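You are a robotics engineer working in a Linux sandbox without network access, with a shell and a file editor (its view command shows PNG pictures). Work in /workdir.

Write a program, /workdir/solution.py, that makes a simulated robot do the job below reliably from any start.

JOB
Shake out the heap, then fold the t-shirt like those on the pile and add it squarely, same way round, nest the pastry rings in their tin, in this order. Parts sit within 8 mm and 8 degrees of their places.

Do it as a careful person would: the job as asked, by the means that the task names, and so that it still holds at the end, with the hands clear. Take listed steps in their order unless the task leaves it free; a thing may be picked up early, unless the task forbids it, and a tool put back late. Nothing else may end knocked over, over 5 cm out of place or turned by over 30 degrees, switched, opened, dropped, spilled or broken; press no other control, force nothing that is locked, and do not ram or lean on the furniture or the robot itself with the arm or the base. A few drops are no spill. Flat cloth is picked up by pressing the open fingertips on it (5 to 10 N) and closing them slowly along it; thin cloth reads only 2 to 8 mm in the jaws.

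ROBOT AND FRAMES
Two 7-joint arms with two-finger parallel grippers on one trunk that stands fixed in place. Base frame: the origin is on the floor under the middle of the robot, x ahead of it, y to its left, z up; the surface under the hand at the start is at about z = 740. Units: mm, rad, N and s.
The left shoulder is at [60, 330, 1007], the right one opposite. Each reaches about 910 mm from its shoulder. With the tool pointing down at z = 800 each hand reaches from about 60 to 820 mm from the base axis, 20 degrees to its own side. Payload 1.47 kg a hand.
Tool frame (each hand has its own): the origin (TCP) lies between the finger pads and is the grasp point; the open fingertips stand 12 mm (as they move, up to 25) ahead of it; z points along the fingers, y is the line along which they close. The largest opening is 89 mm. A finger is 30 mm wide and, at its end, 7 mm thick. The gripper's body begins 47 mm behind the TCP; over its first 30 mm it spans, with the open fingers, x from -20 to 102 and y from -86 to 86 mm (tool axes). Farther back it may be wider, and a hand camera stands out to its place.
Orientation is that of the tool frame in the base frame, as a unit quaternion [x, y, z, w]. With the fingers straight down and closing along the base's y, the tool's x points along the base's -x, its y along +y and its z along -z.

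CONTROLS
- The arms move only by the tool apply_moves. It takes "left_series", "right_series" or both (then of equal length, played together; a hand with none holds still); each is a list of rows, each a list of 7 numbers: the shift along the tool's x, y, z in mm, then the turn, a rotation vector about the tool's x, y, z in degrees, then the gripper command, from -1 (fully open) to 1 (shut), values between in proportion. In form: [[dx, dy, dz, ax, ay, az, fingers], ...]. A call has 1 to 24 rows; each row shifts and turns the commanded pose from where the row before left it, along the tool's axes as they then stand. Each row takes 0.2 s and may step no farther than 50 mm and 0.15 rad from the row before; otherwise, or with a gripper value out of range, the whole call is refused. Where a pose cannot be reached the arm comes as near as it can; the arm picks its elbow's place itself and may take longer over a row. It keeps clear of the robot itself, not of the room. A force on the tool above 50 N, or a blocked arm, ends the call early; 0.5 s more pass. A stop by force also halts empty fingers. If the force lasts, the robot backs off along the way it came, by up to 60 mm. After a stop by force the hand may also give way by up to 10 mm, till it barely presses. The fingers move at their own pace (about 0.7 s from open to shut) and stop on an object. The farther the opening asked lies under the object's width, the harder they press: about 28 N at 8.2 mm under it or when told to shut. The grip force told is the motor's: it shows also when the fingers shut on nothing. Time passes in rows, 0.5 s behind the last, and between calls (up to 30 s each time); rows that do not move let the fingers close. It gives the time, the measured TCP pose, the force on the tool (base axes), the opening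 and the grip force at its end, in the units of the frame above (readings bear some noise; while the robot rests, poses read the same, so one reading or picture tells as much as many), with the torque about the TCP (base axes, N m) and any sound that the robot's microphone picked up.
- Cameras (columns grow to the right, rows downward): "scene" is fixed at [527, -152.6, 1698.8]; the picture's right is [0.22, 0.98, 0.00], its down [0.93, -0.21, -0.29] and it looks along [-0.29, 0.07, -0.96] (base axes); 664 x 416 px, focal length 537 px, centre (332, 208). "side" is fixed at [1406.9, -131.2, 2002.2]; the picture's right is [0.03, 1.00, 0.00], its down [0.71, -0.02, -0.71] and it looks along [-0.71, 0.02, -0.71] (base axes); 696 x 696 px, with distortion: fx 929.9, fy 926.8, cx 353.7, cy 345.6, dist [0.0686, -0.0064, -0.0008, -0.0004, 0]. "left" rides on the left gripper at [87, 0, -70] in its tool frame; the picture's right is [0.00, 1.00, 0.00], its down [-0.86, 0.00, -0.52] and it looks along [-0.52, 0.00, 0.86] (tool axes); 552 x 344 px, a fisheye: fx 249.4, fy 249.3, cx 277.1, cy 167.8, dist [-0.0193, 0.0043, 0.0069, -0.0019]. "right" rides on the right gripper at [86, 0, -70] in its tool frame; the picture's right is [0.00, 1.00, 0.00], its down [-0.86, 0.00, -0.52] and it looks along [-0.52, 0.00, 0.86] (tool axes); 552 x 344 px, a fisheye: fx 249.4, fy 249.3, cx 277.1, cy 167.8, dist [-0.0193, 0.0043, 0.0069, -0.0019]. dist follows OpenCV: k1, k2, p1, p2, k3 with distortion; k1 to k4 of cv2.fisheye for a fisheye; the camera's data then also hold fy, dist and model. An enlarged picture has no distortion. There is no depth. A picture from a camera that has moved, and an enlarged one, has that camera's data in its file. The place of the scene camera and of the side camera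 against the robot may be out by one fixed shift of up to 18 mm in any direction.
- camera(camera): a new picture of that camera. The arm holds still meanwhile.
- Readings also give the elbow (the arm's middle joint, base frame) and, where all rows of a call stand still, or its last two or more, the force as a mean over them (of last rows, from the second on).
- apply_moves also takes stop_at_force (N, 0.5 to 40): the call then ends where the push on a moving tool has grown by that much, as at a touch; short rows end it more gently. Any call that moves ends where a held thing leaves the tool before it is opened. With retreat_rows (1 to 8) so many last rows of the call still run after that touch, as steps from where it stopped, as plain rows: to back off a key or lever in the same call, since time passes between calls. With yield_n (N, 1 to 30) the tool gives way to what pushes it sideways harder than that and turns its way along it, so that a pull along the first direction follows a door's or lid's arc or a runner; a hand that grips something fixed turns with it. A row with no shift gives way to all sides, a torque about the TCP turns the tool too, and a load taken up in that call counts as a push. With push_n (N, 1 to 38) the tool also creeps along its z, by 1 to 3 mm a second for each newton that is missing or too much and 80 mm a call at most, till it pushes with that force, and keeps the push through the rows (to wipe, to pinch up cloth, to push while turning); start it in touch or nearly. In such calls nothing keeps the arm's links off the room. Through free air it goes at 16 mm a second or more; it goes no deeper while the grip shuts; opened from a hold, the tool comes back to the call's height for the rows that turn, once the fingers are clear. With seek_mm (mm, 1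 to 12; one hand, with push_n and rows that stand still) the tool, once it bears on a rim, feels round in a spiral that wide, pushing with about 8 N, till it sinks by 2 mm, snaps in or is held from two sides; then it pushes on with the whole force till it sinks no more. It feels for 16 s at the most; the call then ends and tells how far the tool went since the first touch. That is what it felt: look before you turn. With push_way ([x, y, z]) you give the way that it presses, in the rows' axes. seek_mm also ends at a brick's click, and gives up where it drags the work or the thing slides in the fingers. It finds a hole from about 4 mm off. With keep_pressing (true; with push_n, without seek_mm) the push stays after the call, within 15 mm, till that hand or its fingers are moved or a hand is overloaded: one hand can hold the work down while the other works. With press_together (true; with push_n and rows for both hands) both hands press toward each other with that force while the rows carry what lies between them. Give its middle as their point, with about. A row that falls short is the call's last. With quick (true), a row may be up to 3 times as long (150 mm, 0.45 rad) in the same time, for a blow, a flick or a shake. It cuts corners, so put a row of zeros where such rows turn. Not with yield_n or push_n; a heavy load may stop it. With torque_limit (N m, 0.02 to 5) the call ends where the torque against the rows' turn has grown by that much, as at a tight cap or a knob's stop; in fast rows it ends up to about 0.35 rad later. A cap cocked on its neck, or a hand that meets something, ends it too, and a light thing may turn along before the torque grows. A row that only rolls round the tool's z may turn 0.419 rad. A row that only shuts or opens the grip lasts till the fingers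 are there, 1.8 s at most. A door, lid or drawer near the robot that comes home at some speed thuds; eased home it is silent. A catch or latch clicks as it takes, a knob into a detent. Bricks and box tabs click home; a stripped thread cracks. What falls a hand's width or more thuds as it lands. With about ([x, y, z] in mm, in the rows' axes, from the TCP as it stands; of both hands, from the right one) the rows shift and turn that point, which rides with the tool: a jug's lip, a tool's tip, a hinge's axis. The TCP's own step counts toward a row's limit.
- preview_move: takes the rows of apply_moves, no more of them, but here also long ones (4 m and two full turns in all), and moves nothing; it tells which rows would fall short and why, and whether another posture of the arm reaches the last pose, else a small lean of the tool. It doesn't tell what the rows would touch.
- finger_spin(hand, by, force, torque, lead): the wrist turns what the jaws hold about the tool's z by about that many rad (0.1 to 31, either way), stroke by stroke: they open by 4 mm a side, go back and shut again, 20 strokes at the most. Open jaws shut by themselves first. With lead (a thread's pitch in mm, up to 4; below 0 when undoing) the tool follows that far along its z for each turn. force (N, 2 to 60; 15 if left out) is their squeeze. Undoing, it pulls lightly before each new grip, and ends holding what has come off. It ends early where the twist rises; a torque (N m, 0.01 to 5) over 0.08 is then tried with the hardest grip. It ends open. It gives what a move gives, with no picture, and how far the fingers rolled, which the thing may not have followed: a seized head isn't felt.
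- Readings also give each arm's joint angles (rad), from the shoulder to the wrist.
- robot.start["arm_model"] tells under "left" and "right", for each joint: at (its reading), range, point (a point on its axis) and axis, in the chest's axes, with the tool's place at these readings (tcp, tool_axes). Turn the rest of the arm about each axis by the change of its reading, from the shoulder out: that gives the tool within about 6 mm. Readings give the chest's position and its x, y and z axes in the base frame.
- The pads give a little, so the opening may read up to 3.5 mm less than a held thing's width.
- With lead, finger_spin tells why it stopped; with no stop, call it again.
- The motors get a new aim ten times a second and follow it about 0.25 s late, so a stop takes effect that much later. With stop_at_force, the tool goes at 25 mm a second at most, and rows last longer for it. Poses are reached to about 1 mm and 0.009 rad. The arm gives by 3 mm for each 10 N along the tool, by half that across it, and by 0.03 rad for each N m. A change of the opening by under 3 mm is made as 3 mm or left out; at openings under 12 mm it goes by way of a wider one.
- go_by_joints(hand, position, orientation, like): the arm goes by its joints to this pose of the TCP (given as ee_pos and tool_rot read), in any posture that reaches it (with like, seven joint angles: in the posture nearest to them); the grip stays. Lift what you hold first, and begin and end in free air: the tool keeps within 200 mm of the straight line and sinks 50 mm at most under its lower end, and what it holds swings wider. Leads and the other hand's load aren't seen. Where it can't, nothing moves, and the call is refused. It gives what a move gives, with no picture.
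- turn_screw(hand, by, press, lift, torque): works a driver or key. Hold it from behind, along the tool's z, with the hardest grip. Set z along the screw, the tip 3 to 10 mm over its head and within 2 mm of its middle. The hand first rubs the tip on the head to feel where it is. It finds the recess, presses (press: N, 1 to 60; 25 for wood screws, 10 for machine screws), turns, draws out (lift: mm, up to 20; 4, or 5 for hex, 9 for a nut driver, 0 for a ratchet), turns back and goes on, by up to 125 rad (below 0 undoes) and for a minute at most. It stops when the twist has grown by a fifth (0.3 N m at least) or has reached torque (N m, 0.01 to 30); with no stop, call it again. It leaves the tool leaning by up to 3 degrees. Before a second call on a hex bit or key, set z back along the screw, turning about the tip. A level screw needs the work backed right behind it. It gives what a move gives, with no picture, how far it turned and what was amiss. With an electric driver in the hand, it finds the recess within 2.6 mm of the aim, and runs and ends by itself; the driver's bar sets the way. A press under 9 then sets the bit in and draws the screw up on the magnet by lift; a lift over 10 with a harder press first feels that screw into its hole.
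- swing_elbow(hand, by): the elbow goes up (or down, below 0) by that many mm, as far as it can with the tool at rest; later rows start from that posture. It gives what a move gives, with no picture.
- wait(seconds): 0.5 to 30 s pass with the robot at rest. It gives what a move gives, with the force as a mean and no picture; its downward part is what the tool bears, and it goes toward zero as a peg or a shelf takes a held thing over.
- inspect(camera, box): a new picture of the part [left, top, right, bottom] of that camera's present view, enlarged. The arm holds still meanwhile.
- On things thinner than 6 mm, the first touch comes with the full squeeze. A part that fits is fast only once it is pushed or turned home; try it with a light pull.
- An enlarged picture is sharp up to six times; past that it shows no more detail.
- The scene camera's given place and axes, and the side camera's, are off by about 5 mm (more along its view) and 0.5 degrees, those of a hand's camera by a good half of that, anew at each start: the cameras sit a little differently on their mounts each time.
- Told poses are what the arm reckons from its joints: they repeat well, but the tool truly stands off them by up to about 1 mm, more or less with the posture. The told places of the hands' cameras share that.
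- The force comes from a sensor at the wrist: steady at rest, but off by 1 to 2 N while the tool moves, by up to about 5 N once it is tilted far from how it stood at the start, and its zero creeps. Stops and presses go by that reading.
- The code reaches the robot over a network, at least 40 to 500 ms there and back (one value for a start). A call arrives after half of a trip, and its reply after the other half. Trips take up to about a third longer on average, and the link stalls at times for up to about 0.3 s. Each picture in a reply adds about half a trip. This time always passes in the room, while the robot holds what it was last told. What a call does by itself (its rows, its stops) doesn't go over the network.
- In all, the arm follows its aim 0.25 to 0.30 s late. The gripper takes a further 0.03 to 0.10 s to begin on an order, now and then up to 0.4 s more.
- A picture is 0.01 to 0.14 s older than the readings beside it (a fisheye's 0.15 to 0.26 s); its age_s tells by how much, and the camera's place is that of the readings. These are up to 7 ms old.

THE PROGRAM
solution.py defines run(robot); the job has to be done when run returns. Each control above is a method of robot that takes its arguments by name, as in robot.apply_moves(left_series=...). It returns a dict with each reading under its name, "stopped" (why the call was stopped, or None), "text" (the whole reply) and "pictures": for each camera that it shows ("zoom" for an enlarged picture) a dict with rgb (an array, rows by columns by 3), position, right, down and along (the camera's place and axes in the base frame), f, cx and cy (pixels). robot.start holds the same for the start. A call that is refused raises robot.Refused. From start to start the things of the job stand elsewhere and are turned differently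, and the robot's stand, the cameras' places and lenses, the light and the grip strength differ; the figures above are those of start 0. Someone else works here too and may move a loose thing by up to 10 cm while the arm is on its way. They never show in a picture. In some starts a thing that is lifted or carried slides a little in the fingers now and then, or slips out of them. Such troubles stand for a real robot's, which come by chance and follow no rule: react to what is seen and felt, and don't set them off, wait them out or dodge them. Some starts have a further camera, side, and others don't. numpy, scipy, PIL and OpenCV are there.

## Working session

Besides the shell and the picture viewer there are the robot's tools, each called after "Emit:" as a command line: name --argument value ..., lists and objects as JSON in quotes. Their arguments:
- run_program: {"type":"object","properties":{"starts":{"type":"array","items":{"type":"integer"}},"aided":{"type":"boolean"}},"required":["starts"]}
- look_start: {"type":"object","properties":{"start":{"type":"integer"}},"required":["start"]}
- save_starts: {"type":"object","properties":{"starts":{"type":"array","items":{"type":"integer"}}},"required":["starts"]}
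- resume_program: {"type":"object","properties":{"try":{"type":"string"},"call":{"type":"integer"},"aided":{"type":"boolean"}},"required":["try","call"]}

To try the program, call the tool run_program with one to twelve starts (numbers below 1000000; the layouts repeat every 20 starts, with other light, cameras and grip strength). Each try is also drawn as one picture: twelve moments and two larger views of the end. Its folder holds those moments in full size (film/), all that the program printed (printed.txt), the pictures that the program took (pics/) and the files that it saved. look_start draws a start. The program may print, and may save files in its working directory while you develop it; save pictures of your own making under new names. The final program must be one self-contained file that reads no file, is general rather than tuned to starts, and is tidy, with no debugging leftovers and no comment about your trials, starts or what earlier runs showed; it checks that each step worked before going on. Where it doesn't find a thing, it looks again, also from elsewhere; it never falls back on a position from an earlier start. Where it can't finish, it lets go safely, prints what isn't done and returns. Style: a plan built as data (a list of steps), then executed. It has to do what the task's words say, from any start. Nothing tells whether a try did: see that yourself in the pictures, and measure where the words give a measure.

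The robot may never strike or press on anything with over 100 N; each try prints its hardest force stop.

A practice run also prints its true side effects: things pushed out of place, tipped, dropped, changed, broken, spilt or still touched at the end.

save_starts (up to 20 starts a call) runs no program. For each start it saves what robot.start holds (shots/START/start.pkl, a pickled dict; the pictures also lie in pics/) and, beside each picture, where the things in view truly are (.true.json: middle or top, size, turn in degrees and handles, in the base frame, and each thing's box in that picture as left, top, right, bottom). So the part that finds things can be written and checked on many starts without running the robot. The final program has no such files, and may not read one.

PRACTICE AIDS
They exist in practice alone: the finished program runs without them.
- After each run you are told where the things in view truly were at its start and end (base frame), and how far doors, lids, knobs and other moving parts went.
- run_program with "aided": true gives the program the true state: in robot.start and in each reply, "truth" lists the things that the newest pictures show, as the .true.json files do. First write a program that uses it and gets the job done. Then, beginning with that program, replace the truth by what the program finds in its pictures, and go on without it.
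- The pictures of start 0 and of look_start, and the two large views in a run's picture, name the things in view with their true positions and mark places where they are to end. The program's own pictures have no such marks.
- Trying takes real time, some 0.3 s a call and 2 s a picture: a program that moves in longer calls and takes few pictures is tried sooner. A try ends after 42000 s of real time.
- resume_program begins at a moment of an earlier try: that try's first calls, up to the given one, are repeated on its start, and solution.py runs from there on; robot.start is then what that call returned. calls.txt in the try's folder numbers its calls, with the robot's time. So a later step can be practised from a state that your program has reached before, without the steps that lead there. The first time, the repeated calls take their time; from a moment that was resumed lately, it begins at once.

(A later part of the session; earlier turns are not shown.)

```bash
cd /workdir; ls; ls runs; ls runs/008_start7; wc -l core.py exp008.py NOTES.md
```

```text
NOTES.md
__pycache__
core.py
dev.py
devlog.py
exp004.py
exp007.py
exp008.py
fake.py
kin.py
lib.py
mont.py
pics
runs
shots
solution.py
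start0
viz
002_start0
003_start0
003_start1
003_start10
003_start11
003_start2
003_start3
003_start4
003_start5
003_start6
003_start7
003_start8
003_start9
004_start0
004_start1
004_start12
004_start2
004_start3
004_start4
004_start5
005_start1
006_start2
007_start0
007_start1
007_start2
007_start3
007_start4
007_start5
007_start6
008_start10
008_start11
008_start12
008_start13
008_start7
008_start8
008_start9
calls.txt
film.png
log.txt
printed.txt
solution.py
  205 core.py
  241 exp008.py
   28 NOTES.md
  474 total
```

View /workdir/runs/008_start7/film.png

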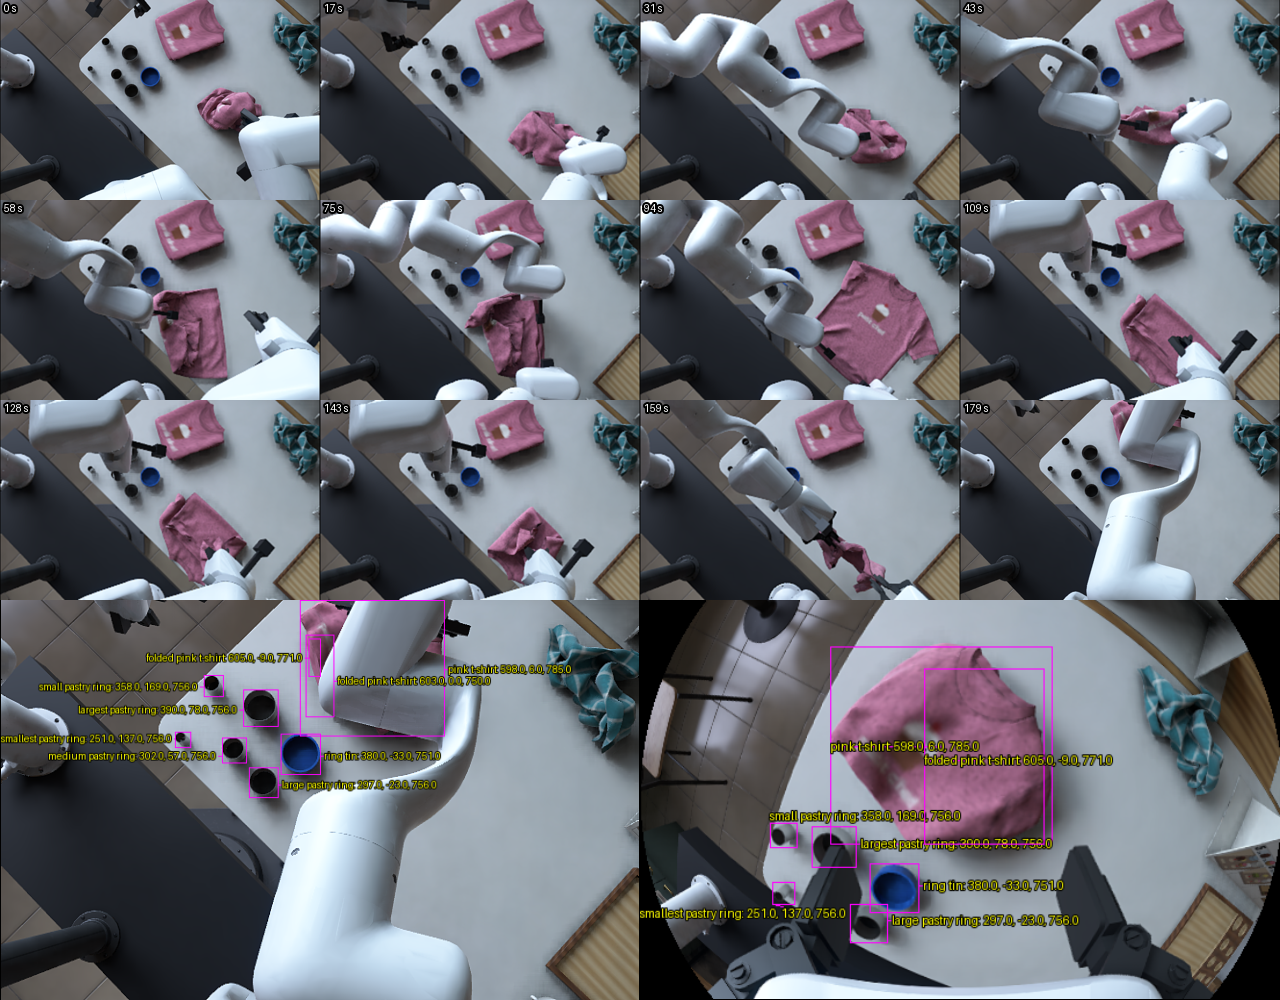

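View /workdir/runs/008_start8/film.png

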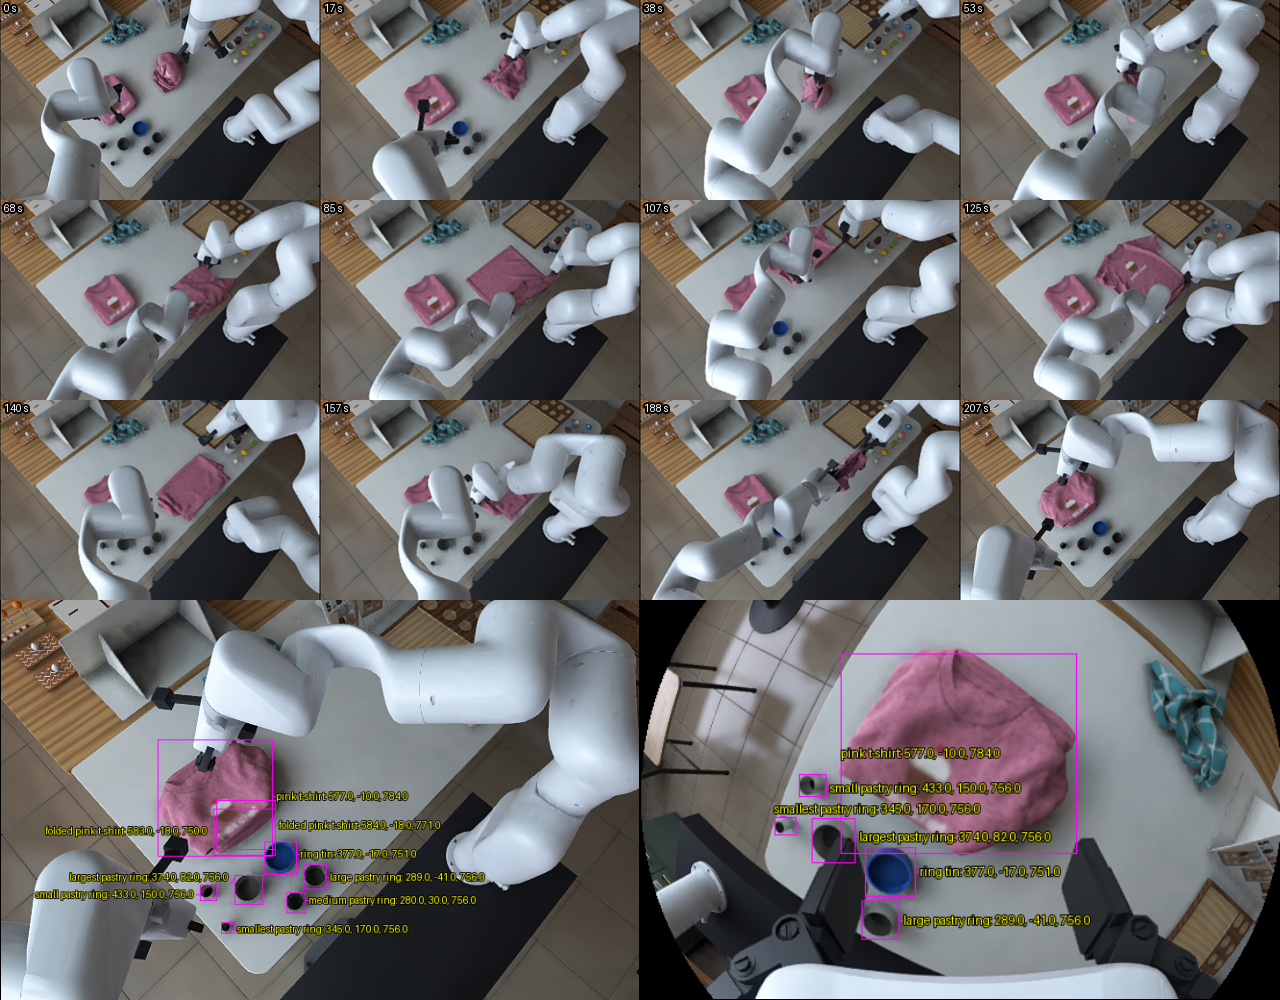

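```bash
cd /workdir; cat core.py; cat exp008.py
```

```text
import cv2
import numpy as np
from scipy import ndimage
from scipy.spatial.transform import Rotation

HANDS = ('left', 'right')
SHOULDER = {'left': np.array([60., 330., 1007.]), 'right': np.array([60., -330., 1007.])}
MIRROR = {'left': 1, 'right': -1}
CAMERA_ON_TOOL = np.array([86.5, 0., -70.])
FULL_GAP = 88.7
TABLE = 740.
TIP = 24.
UP = np.array([0., 0., 1.])
POINTING_DOWN = Rotation.from_euler('x', 180, degrees=True)


def unit(degrees):
    return np.array([np.cos(np.radians(degrees)), np.sin(np.radians(degrees))])


def bearing(v):
    return float(np.degrees(np.arctan2(v[1], v[0])))


def length(v):
    return float(np.linalg.norm(v))


def wrap(angle, around=0., period=360.):
    """The angle plus as many periods as bring it nearest to `around`."""
    return around + (angle - around + period / 2) % period - period / 2


def at(xy, z):
    return np.array([xy[0], xy[1], z], float)


def outward(hand, xy):
    return bearing(np.asarray(xy)[:2] - SHOULDER[hand][:2])


def tool_frame(spin, lean):
    """Fingers down, camera toward the bearing `spin`, then the fingers tipped toward `lean` (degrees)."""
    tip = Rotation.from_rotvec([lean[1], -lean[0], 0.], degrees=True)
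    return tip * Rotation.from_euler('z', spin, degrees=True) * POINTING_DOWN


def lean_needed(hand, place, lean=(0., 0.)):
    """How much the tool has to lean outward, on top of `lean`, for the wrist to stay within the arm's length."""
    more = np.arange(0., 80., .5)
    leans = np.radians(np.asarray(lean) + more[:, None] * unit(outward(hand, place)))
    tilt = np.linalg.norm(leans, axis=1, keepdims=True)
    ways = np.hstack([leans * np.sinc(tilt / np.pi), -np.cos(tilt)])
    wrist = place - 269 * ways - SHOULDER[hand]
    along = (wrist * ways).sum(1)
    across = np.linalg.norm(wrist - along[:, None] * ways, axis=1)
    return float(more[np.argmin(np.maximum(np.hypot(along, across - 76), 634.))])


def to(place=None, spin=None, lean=None, gap=None):
    """A goal for one hand; what is left out stays as it is."""
    nan = float('nan')
    return np.r_[[nan] * 3 if place is None else place, nan if spin is None else spin,
                 [nan] * 2 if lean is None else lean, nan if gap is None else gap].astype(float)


class Arms:
    """Moves both hands along paths given in the base frame. A pose is x, y, z, spin, lean (2), gap."""

    def __init__(self, robot):
        self.robot = robot
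        self.read = dict(robot.start)
        self.pose = {}
        for hand in HANDS:
            frame = self.frame(hand)
            way = frame.apply(UP)
            lean = np.degrees(np.arccos(np.clip(-way[2], -1, 1))) * unit(bearing(way))
            spin = bearing((tool_frame(0., lean) * POINTING_DOWN).inv().apply(frame.apply([1., 0., 0.])))
            wrist = outward(hand, self.place(hand)) + MIRROR[hand] * np.degrees(self.read[hand + '_joint angles'][6])
            gap = self.opening(hand) if self.read[hand + '_grasp_force'] < 5 else 0.
            self.pose[hand] = to(self.place(hand), wrap(spin, wrist), lean, gap)

    def call(self, name, **arguments):
        reply = getattr(self.robot, name)(**arguments)
        self.read.update(reply)
        return reply

    def place(self, hand):
        return np.array(self.read[hand + '_ee_pos'], float)

    def frame(self, hand):
        return Rotation.from_quat(self.read[hand + '_tool_rot'])

    def opening(self, hand):
        return self.read[hand + '_opening']

    @staticmethod
    def reachable_frame(hand, pose):
        more = lean_needed(hand, pose[:3], pose[4:6])
        return tool_frame(pose[3], pose[4:6] + more * unit(outward(hand, pose)))

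    def spread(self, poses, leg, step, turn):
        """The poses, one per row, that lead from `poses` through a leg at the given pace."""
        goals = {h: np.where(np.isnan(leg.get(h, to())), p, leg.get(h, to())) for h, p in poses.items()}
        share = np.linspace(0, 1, 25)
        cost = np.full(len(share) - 1, 1e-9)
        for h in poses:
            line = poses[h] + share[:, None] * (goals[h] - poses[h])
            frames = Rotation.concatenate([self.reachable_frame(h, p) for p in line])
            cost = np.maximum.reduce([cost, np.linalg.norm(np.diff(line[:, :3], axis=0), axis=1) / step,
                                      (frames[:-1].inv() * frames[1:]).magnitude() / turn])
        rows = max(leg.get('rows', 1), int(np.ceil(cost.sum() - 1e-3)))
        stops = np.interp(np.arange(1, rows + 1) / rows, np.r_[0, np.cumsum(cost)] / cost.sum(), share)
        return [{h: poses[h] + s * (goals[h] - poses[h]) for h in poses} for s in stops]

    def move(self, *legs, step=48., **options):
        """Plays legs ({hand: goal}, with 'rows' to slow one down). Tells whether all of them ran."""
        quick = step > 50 or any(leg.get('step', 0) > 50 for leg in legs)
        most_step, most_turn = (149., .448) if quick else (49.8, .149)
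        track = [{h: self.pose[h] for h in HANDS if any(h in leg for leg in legs)}]
        for leg in legs:
            pace = leg.get('step', step)
            track += self.spread(track[-1], leg, pace, min(.4, max(.135, pace / 300)) if quick else .135)
        if quick:
            options['quick'] = True
        for first in range(1, len(track), 24):
            part = track[first:first + 24]
            series = {}
            for h in part[0]:
                place, frame, rows = self.place(h), self.frame(h), []
                for pose in (poses[h] for poses in part):
                    shift = frame.inv().apply(pose[:3] - place)
                    twist = (frame.inv() * self.reachable_frame(h, pose)).as_rotvec()
                    shift *= most_step / max(most_step, length(shift))
                    twist *= most_turn / max(most_turn, length(twist))
                    rows.append([*shift, *np.degrees(twist), np.clip(1 - 2 * pose[6] / FULL_GAP, -1, 1)])
                    place, frame = place + frame.apply(shift), frame * Rotation.from_rotvec(twist)
                series[h + '_series'] = np.round(rows, 5).tolist()
            stopped = self.call('apply_moves', **series, **options)['stopped']
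            if 'push_n' not in options:
                stopped = stopped or any(length(p[:3] - self.place(h)) > 18 for h, p in part[-1].items())
            for h in part[0]:
                if stopped:
                    poses = [poses[h] for poses in track[first - 1:first + 24]]
                    self.pose[h] = min(poses[::-1], key=lambda p: length(p[:3] - self.place(h))).copy()
                else:
                    self.pose[h] = part[-1][h].copy()
                if stopped or 'push_n' in options:
                    self.pose[h][:3] = self.place(h)
            if stopped:
                return False
        return True

    def take_posture(self, hand, goal):
        """Goes to a pose with the elbow up and the wrist unwound."""
        out = outward(hand, goal)
        like = np.radians([-MIRROR[hand] * out, -25, 0, 110, 0, 70, MIRROR[hand] * (goal[3] - out)])
        self.call('go_by_joints', hand=hand, position=goal[:3].tolist(), like=like.tolist(),
                  orientation=self.reachable_frame(hand, goal).as_quat().tolist())
        self.pose[hand][:6] = goal[:6]


def viewpoint(xy, height, spin):
    """The goal that puts the hand's camera straight over xy, with the fingers out of its view."""
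    lean = 22. * unit(spin)
    return to(at(xy, TABLE + height) - tool_frame(spin, lean).apply(CAMERA_ON_TOOL), spin, lean, FULL_GAP)


def project(picture, points):
    """Pixels of base-frame points in an enlarged (undistorted) picture."""
    d = np.asarray(points, float) - picture['position']
    depth = np.maximum(d @ np.asarray(picture['along']), 1.)
    return np.stack([picture['f'] * (d @ np.asarray(picture['right'])) / depth + picture['cx'],
                     picture['f'] * (d @ np.asarray(picture['down'])) / depth + picture['cy']], -1)


def unproject(picture, pixels, z):
    """Where the rays through pixels meet the level plane at height z."""
    pixels = np.asarray(pixels, float)
    ray = (np.asarray(picture['along']) + (pixels[..., :1] - picture['cx']) / picture['f'] * picture['right']
           + (pixels[..., 1:] - picture['cy']) / picture['f'] * picture['down'])
    origin = np.asarray(picture['position'], float)
    return origin[:2] + ray[..., :2] * (z - origin[2]) / ray[..., 2:]


class Plan:
    """A picture redrawn as seen from straight above, on the plane at height z."""
    CELL = 2.
    ORIGIN = np.array([150., -760.])
    SHAPE = (380, 500)

    def __init__(self, picture, z):
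        cells = np.stack(np.indices(self.SHAPE), -1)
        self.xy = self.ORIGIN + self.CELL * cells
        pixels = project(picture, np.dstack([self.xy, np.full(self.SHAPE, z)])).astype(np.float32)
        smooth = cv2.GaussianBlur(picture['rgb'].astype(np.float32), (0, 0), 1.)
        self.rgb = cv2.remap(smooth, pixels[..., 0], pixels[..., 1], cv2.INTER_LINEAR) + 8
        red, green, blue = np.moveaxis(self.rgb, -1, 0)
        self.pink = ndimage.binary_opening((red + blue > 2.37 * green) & (red > blue) & (blue > .95 * green))

    def patches(self, mask):
        """The filled patches of a mask that are large enough to be cloth, the largest first."""
        labels, count = ndimage.label(ndimage.binary_fill_holes(ndimage.binary_closing(mask, iterations=2)))
        found = [labels == k for k in range(1, count + 1)]
        return sorted((m for m in found if m.sum() * self.CELL ** 2 > 6000), key=np.sum, reverse=True)
import sys, traceback; sys.path.insert(0, '/workdir')
from core import *
from devlog import *
FAST, BRISK = 125., 80.
L, R = 'left', 'right'
SIDE = {L: 1, R: -1}
class Fail(Exception): pass
def square_end(pts, toward, depth=25):
    """the straight end of a shape that faces the bearing `toward`: its two corners (left, right seen along it) and normal"""
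    def score(a):
        p = pts @ unit(a); return (p > p.max() - 14).sum()
    a = max(np.arange(toward - 40, toward + 41, 1.), key=score); u, v = unit(a), unit(a + 90)
    band = pts[pts @ u > (pts @ u).max() - depth]
    return band[np.argmax(band @ (u + v))], band[np.argmax(band @ (u - v))], a
class Job:
    def __init__(s, robot, S):
        s.spy = Spy(robot); s.a = Arms(s.spy); s.S = S
        s.side = 'side' if 'side' in robot.start['pictures'] else 'scene'
        s.plan_no, s.carry_kind, s.rise, s.W, s.inset, s.line = {
            0: (2, 65, .85, 30, 19, 98), 1: (2, 65, .6, 36, 14, 98), 2: (2, 0, .85, 24, 17, 98), 3: (2, 45, .85, 32, -1, 102),
            4: (2, 0, .7, 30, 12, 90), 5: (8, 0, .7, 30, 19, 98), 6: (11, 65, .7, 30, 19, 98)}[S % 7]
        s.F = 8
        t = s.spy.truth['folded pink t-shirt top']; s.pile = np.array(t['centre'][:2]); s.pile_dir = t['yaw'] + 90
    def T(s): return s.spy.truth['pink t-shirt']
    def C(s): return np.array(s.T()['own_corners'])[:, :2]
    def snap(s): s.a.call('camera', camera=s.side)
    def look(s, hand=R, xy=(470, -370), h=560, spin=0., z=744, pre=()):
        goal = viewpoint(xy, h, spin)
        if abs(s.a.read[hand + '_joint angles'][2]) > .9:
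            if pre: s.a.move(*pre, step=FAST)
            s.a.take_posture(hand, goal); s.a.pose[hand][6] = FULL_GAP; s.a.move({hand: to()})
        else: s.a.move(*pre, {hand: goal}, step=FAST)
        s.pic = s.a.call('inspect', camera=hand, box=[147, 3, 407, 263])['pictures']['zoom']
        p = Plan(s.pic, z); d = p.xy - s.pile; u = unit(s.pile_dir)
        pile = (abs(d @ u) < 132) & (abs(d @ [-u[1], u[0]]) < 104)
        f = p.patches(p.pink & ~pile)
        s.plan = p; s.mask = f[0] if f else p.pink
        s.pts = p.xy[s.mask]
        return s.pts
    def held(s, hand):
        c = np.array(s.T()['own_corners']); d = np.linalg.norm(c - s.a.place(hand), axis=1); k = int(np.argmin(d)); return k, round(float(d[k]))
    def holds(s, hand): return .7 < s.a.opening(hand) < 22
    def pinch(s, grips, W, z=0):
        over, down = {}, {}
        for h, (xy, spin) in grips.items():
            need = lean_needed(h, at(xy, 765)); c = unit(spin) @ unit(outward(h, xy))
            lean = np.clip(need / c * 1.1, -35, 35) if need else 0.
            tcp = at(xy, TABLE + z + 9 + 15 * abs(np.sin(np.radians(lean)))) - TIP * tool_frame(spin, lean * unit(spin)).apply(UP)
            over[h] = to(tcp + 60 * UP, spin, lean * unit(spin), W); down[h] = to(tcp)
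            log('pinch', h, np.array(xy), 'spin', spin, 'lean', float(lean), 'W', W)
        s.go(over, {**down, 'step': 35}, step=FAST)
        p = {h: s.a.pose[h][:3].copy() for h in grips}
        legs = [{**{h: to() for h in grips}, 'rows': 4}]
        for i, g in enumerate([*np.arange(W - 6, 11, -6.), 0, 0, 0]):
            legs.append({h: to(p[h] + at(unit(s.a.pose[h][3]), 0) * .3 * (1 - i % 2), gap=g) for h in grips})
        s.a.move(*legs, push_n=s.F)
        log('pinched', {h: s.a.opening(h) for h in grips})
        return all(s.holds(h) for h in grips)
    def pinch_try(s, grips, inward, W, **k):
        for n in range(3):
            if s.pinch(grips, W, **k): return
            grips = {h: (g[0] + 8 * inward[h], g[1]) for h, g in grips.items() if not s.holds(h)}
            s.snap(); W += 10
            s.a.move({h: to(s.a.place(h) + 30 * UP, gap=W) for h in grips})
        raise Fail('pinch')
    def corner(s, hand, t):
        inward = s.pts[np.linalg.norm(s.pts - t, axis=1) < 50].mean(0) - t; inward /= length(inward)
        out = outward(hand, t); spin = out if lean_needed(hand, at(t, 765)) else wrap(bearing(inward), out, 180)
        s.pinch_try({hand: (t + 23 * inward, spin)}, {hand: inward}, 38)
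    def release(s, hands, gap=32):
        return [{**{h: to(s.a.pose[h][:3] + UP * .5, gap=gap) for h in hands}, 'rows': 3},
                {**{h: to(s.a.pose[h][:3] - 70 * s.a.frame(h).apply(UP)) for h in hands}, 'step': 35}]
    def go(s, *legs, **k):
        if s.a.move(*legs, **k): return
        log('OFF', s.a.read['stopped']); s.snap()
        if s.a.read['stopped']: raise Fail('stopped')
        s.a.move(*legs[-1:], **k)
    def shake(s, goals, way):
        return [{**{h: to(p + k * np.array(way, float)) for h, p in goals.items()}, 'step': 140} for k in (1, -1, 1, -1, 0)]
    def both(s, x, yc, d, z, **k): return {**{h: to([x, yc + SIDE[h] * d / 2, z]) for h in HANDS}, **k}
    def raise_both(s, d, z, spins, yc, x=500):
        a = s.a; pl, pr = a.place(L), a.place(R); zz = max(pl[2], pr[2], 880)
        top = {h: np.array([x, yc + SIDE[h] * d / 2, z]) for h in HANDS}
        return [{L: to(at(pl, zz)), R: to(at(pr, zz))}, {h: to(top[h], sp, (0, 0)) for h, sp in zip(HANDS, spins)}, *s.shake(top, (45, 0, 0))]
    def unfold(s):
        a = s.a
        a.take_posture(R, viewpoint((470, -370), 560, 0.)); a.take_posture(L, viewpoint((370, 60), 460, -45.))
        c = s.look(z=790).mean(0); log('heap', c, s.T()['centre'])
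        s.go({R: to(at(c, 900), 0, (0, 0))}, {R: to(at(c, 833)), 'step': 35}, {R: to(at(c, 832), gap=0)}, {R: to(at(c, 830)), 'rows': 4}, step=FAST)
< truncated lines 295-296 >
...'step': 45}, {R: to(end), 'step': 48}, step=BRISK)
        s.look(pre=s.release([R], 50))
        a.move({R: to([330, -520, 1100])}, step=FAST)
        k = 2 if s.plan_no == 8 else 3
        near = s.pts[np.linalg.norm(s.pts - s.C()[k], axis=1) < 30]; t = near[np.argmax(np.linalg.norm(near - end[:2], axis=1))]
        log('far tip', s.pts[np.argmax(np.linalg.norm(s.pts - end[:2], axis=1))], 'taken', t)
        s.corner(L, t)
        p = a.place(L); top = np.array([480, -290, 1320.])
        s.go({L: to(at(p, 900))}, {L: to(top, -55, (0, 0))}, *s.shake({L: top}, (0, 0, 45)), {L: to([540, -350, 1270]), 'step': 40}, {L: to([260, -150, 950]), 'step': 48}, step=BRISK)
        s.look(xy=(490, -390)); log('left holds', s.held(L))
        s.corner(R, s.pts[np.argmax(np.linalg.norm(s.pts - [260, -150.], axis=1))])
        for n in range(4):
            yc = -315 if n == 0 else -350
            s.go(*s.raise_both(435, 1180, (-55, 0), yc), s.both(640, yc, 435, 1110, step=60), step=BRISK)
            s.snap(); kl, kr = s.held(L), s.held(R); log('HOLD', kl, kr)
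            s.go({L: to([265, yc + 200, 850 if n == 0 else 785]), R: to([245, yc - 200, 778])})
            s.look(pre=s.release([R]))
            c0, c1, ang = square_end(s.pts, 0); log('far end', c0, c1, ang, length(c0 - c1))
            if kl[0] > 1 and kr[0] > 1: break
            if kl[0] < 2: raise Fail('left holds a hem')
            c = s.C()[5 - kl[0]]; near = s.pts[np.linalg.norm(s.pts - c, axis=1) < 60]; inward = near.mean(0) - c; inward /= length(inward)
            near = s.pts[np.linalg.norm(s.pts - c, axis=1) < 35]; t = near[np.argmin(near @ inward)]
            log('sleeve', c, t); s.corner(R, t)
        else: raise Fail('no T')
        s.go({L: to([250, min(yc + 200, -160), 778])})
        s.look(pre=s.release([L]) + [{L: to([300, -50, 1000])}])
        c0, c1, ang = square_end(s.pts, 0); log('hem', c0, c1, ang, length(c0 - c1), s.C()[:2])
        d = s.take_hem(c0, c1, ang) + 12; s.yc = -355
        s.go(*s.raise_both(d, 1220, (-90, -90), s.yc, 560), s.both(725, s.yc, d, 1180, step=60), s.both(262, s.yc, d, 770, step=48), step=BRISK)
        s.look(pre=s.release(HANDS) + [{L: to([330, 0, 1050], -50), R: to([450, -450, 1000])}])
        log('FLAT', s.T()['lies_open'])
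    def take_hem(s, cl, cr, ang, spins=(-90, -90)):
        """cl, cr: corners for the left and right hand; ang: outward normal of the hem"""
        u = unit(ang); v = (cl - cr) / length(cl - cr); grips, inward = {}, {}
        for h, c, sp in zip(HANDS, (cl, cr), spins):
            if s.inset < 0:
                diag = (u + SIDE[h] * v) / np.sqrt(2); grips[h] = (c - 26 * diag, wrap(bearing(diag) + 90, sp, 180)); inward[h] = -diag
            else: grips[h] = (c - s.inset * u - 19 * SIDE[h] * v, wrap(ang + 90, sp, 180)); inward[h] = -u
        s.pinch_try(grips, inward, s.W)
        s.tips = {h: (s.a.place(h) + TIP * s.a.frame(h).apply(UP))[:2] for h in HANDS}
        return length(s.tips[L] - s.tips[R])
    def lay_away(s, half):
        c1, c0, ang = square_end(s.pts, 180); u = -unit(ang); m = (c0 + c1) / 2
        q = (s.pts - m) @ np.array([u, [-u[1], u[0]]]).T; top = q[abs(q[:, 1]) < 80, 0].max()
        log('flat', c0, c1, ang, 'length', top)
        d = s.take_hem(c0, c1, ang) + 8; hang = top - (sum(s.tips.values()) / 2 - m) @ u; log('hang', hang, 'd', d)
        yc = s.yc; x0 = 232; z0 = TABLE + TIP
        s.go({**{h: to(at(s.a.place(h), 860), -90, (0, 0)) for h in HANDS}}, s.both(x0 - 10, yc, d, z0 + hang + 25), s.both(x0 - 10, yc, d, z0 + hang + 12, rows=3), step=48)
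        s.snap()
        if half:
            P = 222; fold = x0 + P; rest = hang - P - 6
            legs = [s.both(fold + .72 * rest, yc, d, z0 + .62 * rest), s.both(fold + .72 * rest, yc, d, z0 + .62 * rest, rows=1)]
            s.go(*legs); s.snap()
            s.go(*[s.both(fold + rest * np.cos(t), yc, d, z0 + 10 * t / np.pi + .75 * rest * np.sin(t)) for t in np.linspace(.9, np.pi, 10)])
        else: s.go(s.both(x0 + hang + 5, yc, d, 778))
        s.look(pre=s.release(HANDS) + [{L: to([330, 0, 1050], -50), R: to([400, -450, 1000])}], xy=(400, -360), h=500, z=746)
    def frame(s, toward):
        c0, c1, ang = square_end(s.pts, toward, 20); s.o = (c0 + c1) / 2; s.u = -unit(ang); s.v = unit(ang - 90)
        q = s.local(); log('frame', c0, c1, ang, 'width', length(c0 - c1), 'extent', q.min(0), q.max(0))
    def local(s): return (s.pts - s.o) @ np.array([s.u, s.v]).T
    def world(s, u, v): return s.o + u * s.u + v * s.v
    def arc(s, hand, p0, p1, rise, z1, lean=30, spin=None):
        n = max(6, int(length(p1 - p0) / 20)); legs = []; back = (p0 - p1) / length(p0 - p1); sp0 = s.a.pose[hand][3]
        for t in np.linspace(0, np.pi, n + 1)[1:]:
            ln = lean * t / np.pi * back; sp = sp0 if spin is None else sp0 + spin * t / np.pi
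            tip = at(p0 + (p1 - p0) * (1 - np.cos(t)) / 2, 744 + (z1 - 744) * t / np.pi + rise * np.sin(t))
            legs.append({hand: to(tip - TIP * tool_frame(sp, ln).apply(UP), sp, ln)})
        s.go(*legs)
    def fold_sleeve(s, sg, z1, view):
        q = s.local(); t = q[np.argmax(sg * q[:, 1] - 1000 * (abs(q[:, 0] - s.sleeve_u) > 90))]; W = max(s.W, 30)
        g = np.array([t[0] - 8, t[1] - sg * (W / 2 + 8)]); p0 = s.world(*g); p0[1] = max(p0[1], -578 + W / 2 - 10); g[1] = (p0 - s.o) @ s.v
        log('sleeve fold', sg, t, g)
        s.pinch_try({R: (p0, wrap(bearing(s.u), 0, 180))}, {R: -sg * s.v}, W)
        rho = abs(g[1]) - s.line
        s.arc(R, p0, s.world(g[0], sg * (s.line - rho)), s.rise * rho, z1)
        s.look(pre=s.release([R]), **view); q = s.local(); log('extent', q.min(0), q.max(0))
    def fold_half_first(s):
        s.lay_away(True); s.frame(0); s.sleeve_u = 110; view = dict(xy=(380, -360), h=440, z=748)
        s.fold_sleeve(1, 756, view); s.fold_sleeve(-1, 762, view); s.snap()
    def fold_classic(s):
        if s.plan_no == 11: s.lay_away(False)
        far = s.plan_no == 11; s.frame(0 if far else 180); s.sleeve_u = 310; view = dict(xy=(440, -360), h=520, z=746)
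        q = s.local(); half = q[q[:, 0] < 30, 1].max()
        for sg in (1, -1):
            inset = 19; p0 = s.world(inset, sg * (half - 19)); left = (sg * s.v)[1] > 0
            h = L if left and not far else R
            out = bearing(sg * s.v); turn = -180 if sg > 0 else 180
            sp = wrap(out, outward(h, p0) - turn / 2, 180)
            s.pinch_try({h: (p0, sp)}, {h: s.u}, 30)
            s.arc(h, p0, s.world(inset + 4, sg * 20), 45, 754, 0, turn)
            s.a.move(*s.release([h]), {h: to([330, 0, 1050], -50) if h == L else to(at(s.world(60, 0), 900))}, step=FAST)
            if h == R: s.look(**view)
        s.fold_sleeve(1, 752, view); s.fold_sleeve(-1, 758, view)
        q = s.local(); top = q[abs(q[:, 1]) < 80, 0].max(); u0 = q[abs(q[:, 1]) < 30, 0].min() + 22
        p0 = s.world(u0, 0); s.pinch_try({R: (p0, wrap(bearing(s.v), -80 if not far else 80, 180))}, {R: s.u}, 40, z=10)
        s.arc(R, p0, s.world(top - 35 - 22, 0), 130, 760, 0)
        s.look(pre=s.release([R]), xy=s.world(310, 0), h=440, z=750); s.snap()
    def packet(s):
        q = s.local(); lo, hi = np.percentile(q[:, 1], [2, 98]); mid = (lo + hi) / 2
        edge = q[abs(q[:, 1] - mid) < 60, 0].min(); band = q[(q[:, 0] > edge + 10) & (q[:, 0] < edge + 40), 1]
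        log('packet', q.min(0), q.max(0), 'edge', edge, 'mid', mid, 'sides', band.min(), band.max())
        return edge, mid, band.min(), band.max()
    def scoop(s, grips, depth, g=38):
        """grips: hand -> (edge point, way in, spin)"""
        sn, cs = np.sin(np.radians(35)), np.cos(np.radians(35))
        def low(ahead, gap, up=0., **k):
            return {**{h: to(at(E + d * (ahead + gap / 2 * cs - TIP * sn), TABLE + 1 + up + TIP * cs + (gap / 2 + 7) * sn), sp, 35 * d, gap if gap > 10 else 0) for h, (E, d, sp) in grips.items()}, **k}
        s.go(low(-14, g, 60), low(-14, g, 6, step=35), step=FAST)
        s.go(low(-14, g, rows=2), low(depth, g, rows=4))
        for h in grips: s.a.call('camera', camera=h)
        s.go(low(depth + 2, 11, 1, rows=4), low(depth + 2, 10, 2, rows=3))
        log('scooped', {h: s.a.opening(h) for h in grips})
        if not all(s.holds(h) for h in grips): s.snap(); raise Fail('scoop')
    def carry_two(s):
        a = s.a; edge, mid, lo, hi = s.packet(); depth = 24
        E = {L: s.world(edge + 24, lo), R: s.world(edge + 24, hi)}; base = wrap(bearing(-s.u))
        s.scoop({h: (E[h], unit(base - SIDE[h] * 90), base - 180 * (h == R)) for h in HANDS}, depth)
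        half = (hi - lo) / 2 - depth - 2; m = (E[L] + E[R]) / 2; D = unit(s.pile_dir)
        def hold(xy, z, heading, roll, lean, half=half, gap=None, **k):
            leg = dict(k)
            for h in HANDS:
                out = unit(heading + 90) * SIDE[h]; sp = heading - 180 + roll if h == R else heading - min(roll, 90 + (roll - 90) * .42)
                leg[h] = to(at(xy + half * out, z) - TIP * tool_frame(sp, -lean * out).apply(UP), sp, -lean * out, gap)
            return leg
        k = s.carry_kind
        s.go(hold(m + 15 * s.u, 810, base, 30, (35 + k) / 2), hold(m + 60 * s.u, 900, base, 65, k), hold(m + 120 * s.u, 1010, base, 90, k)); s.snap()
        hang = 200
        s.go(hold(s.pile * .5 + m * .5 + 40 * D, 1020, s.pile_dir, 90, k), hold(s.pile + 118 * D, 784 + hang + 14, s.pile_dir, 90, 45), {L: to(), 'rows': 2}, step=40); s.snap()
        near = s.pile - (114.5 - 24) * D
        s.go(hold(s.pile + 20 * D, 895, s.pile_dir, 125, 50), hold(near, 796, s.pile_dir, 175, 44), step=35); s.snap()
        s.go(hold(near, 799, s.pile_dir, 175, 44, half - 4, 26, rows=3), hold(near, 801, s.pile_dir, 175, 44, half + 45), hold(near, 900, s.pile_dir, 150, 30, half + 80), step=25)
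        s.a.move({L: to([350, 200, 1050], -60, (0, 0)), R: to([480, -200, 1050], 20, (0, 0))}, step=FAST)
    def carry_one(s):
        a = s.a; edge, mid, lo, hi = s.packet(); d = s.u; depth = 38 if s.plan_no == 2 else 26
        s.scoop({R: (s.world(edge, mid), d, wrap(bearing(d) - 90))}, depth)
        p = a.place(R); D = unit(s.pile_dir); final = s.pile_dir + 90; bite = depth - 4
        s.go({R: to(at(p[:2] + 50 * d, 880), lean=25 * d)}, {R: to(at(p[:2] + 110 * d, 1050), lean=(0, 0))}); s.snap()
        far = s.pile + 130 * D
        s.go({R: to(at(s.pile * .5 + p[:2] * .5 + 60 * D, 1050), final), 'rows': 14 if s.plan_no == 8 else 5}, {R: to(at(far, 1030), lean=25 * D)}, {R: to(), 'rows': 2}, step=40); s.snap()
        s5 = np.sqrt(.5); Ef = s.pile - (114.5 - bite) * D
        def low(tip, g, z): return at(tip + D * (g / 2 - TIP) * s5, z + (TIP + g / 2 + 7) * s5)
        s.go({R: to(at(far - 10 * D, 995)), 'step': 25}, {R: to(low(Ef, 8, 786), lean=45 * D)}, step=35); s.snap()
        s.go({R: to(low(Ef, 30, 784), gap=30), 'rows': 3}, {R: to(low(Ef - 55 * D, 30, 784))}, {R: to(low(Ef - 70 * D, 30, 880))}, step=25)
def run(robot):
    j = Job(robot, start_number())
    try:
        j.unfold()
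        j.fold_half_first() if j.plan_no == 2 else j.fold_classic()
        j.carry_two() if j.carry_kind else j.carry_one()
        j.look(xy=j.pile, h=400, spin=outward(R, j.pile), z=790); j.snap(); print('done')
    except Exception as e: log(traceback.format_exc()); print('error', repr(e)[:40])
```

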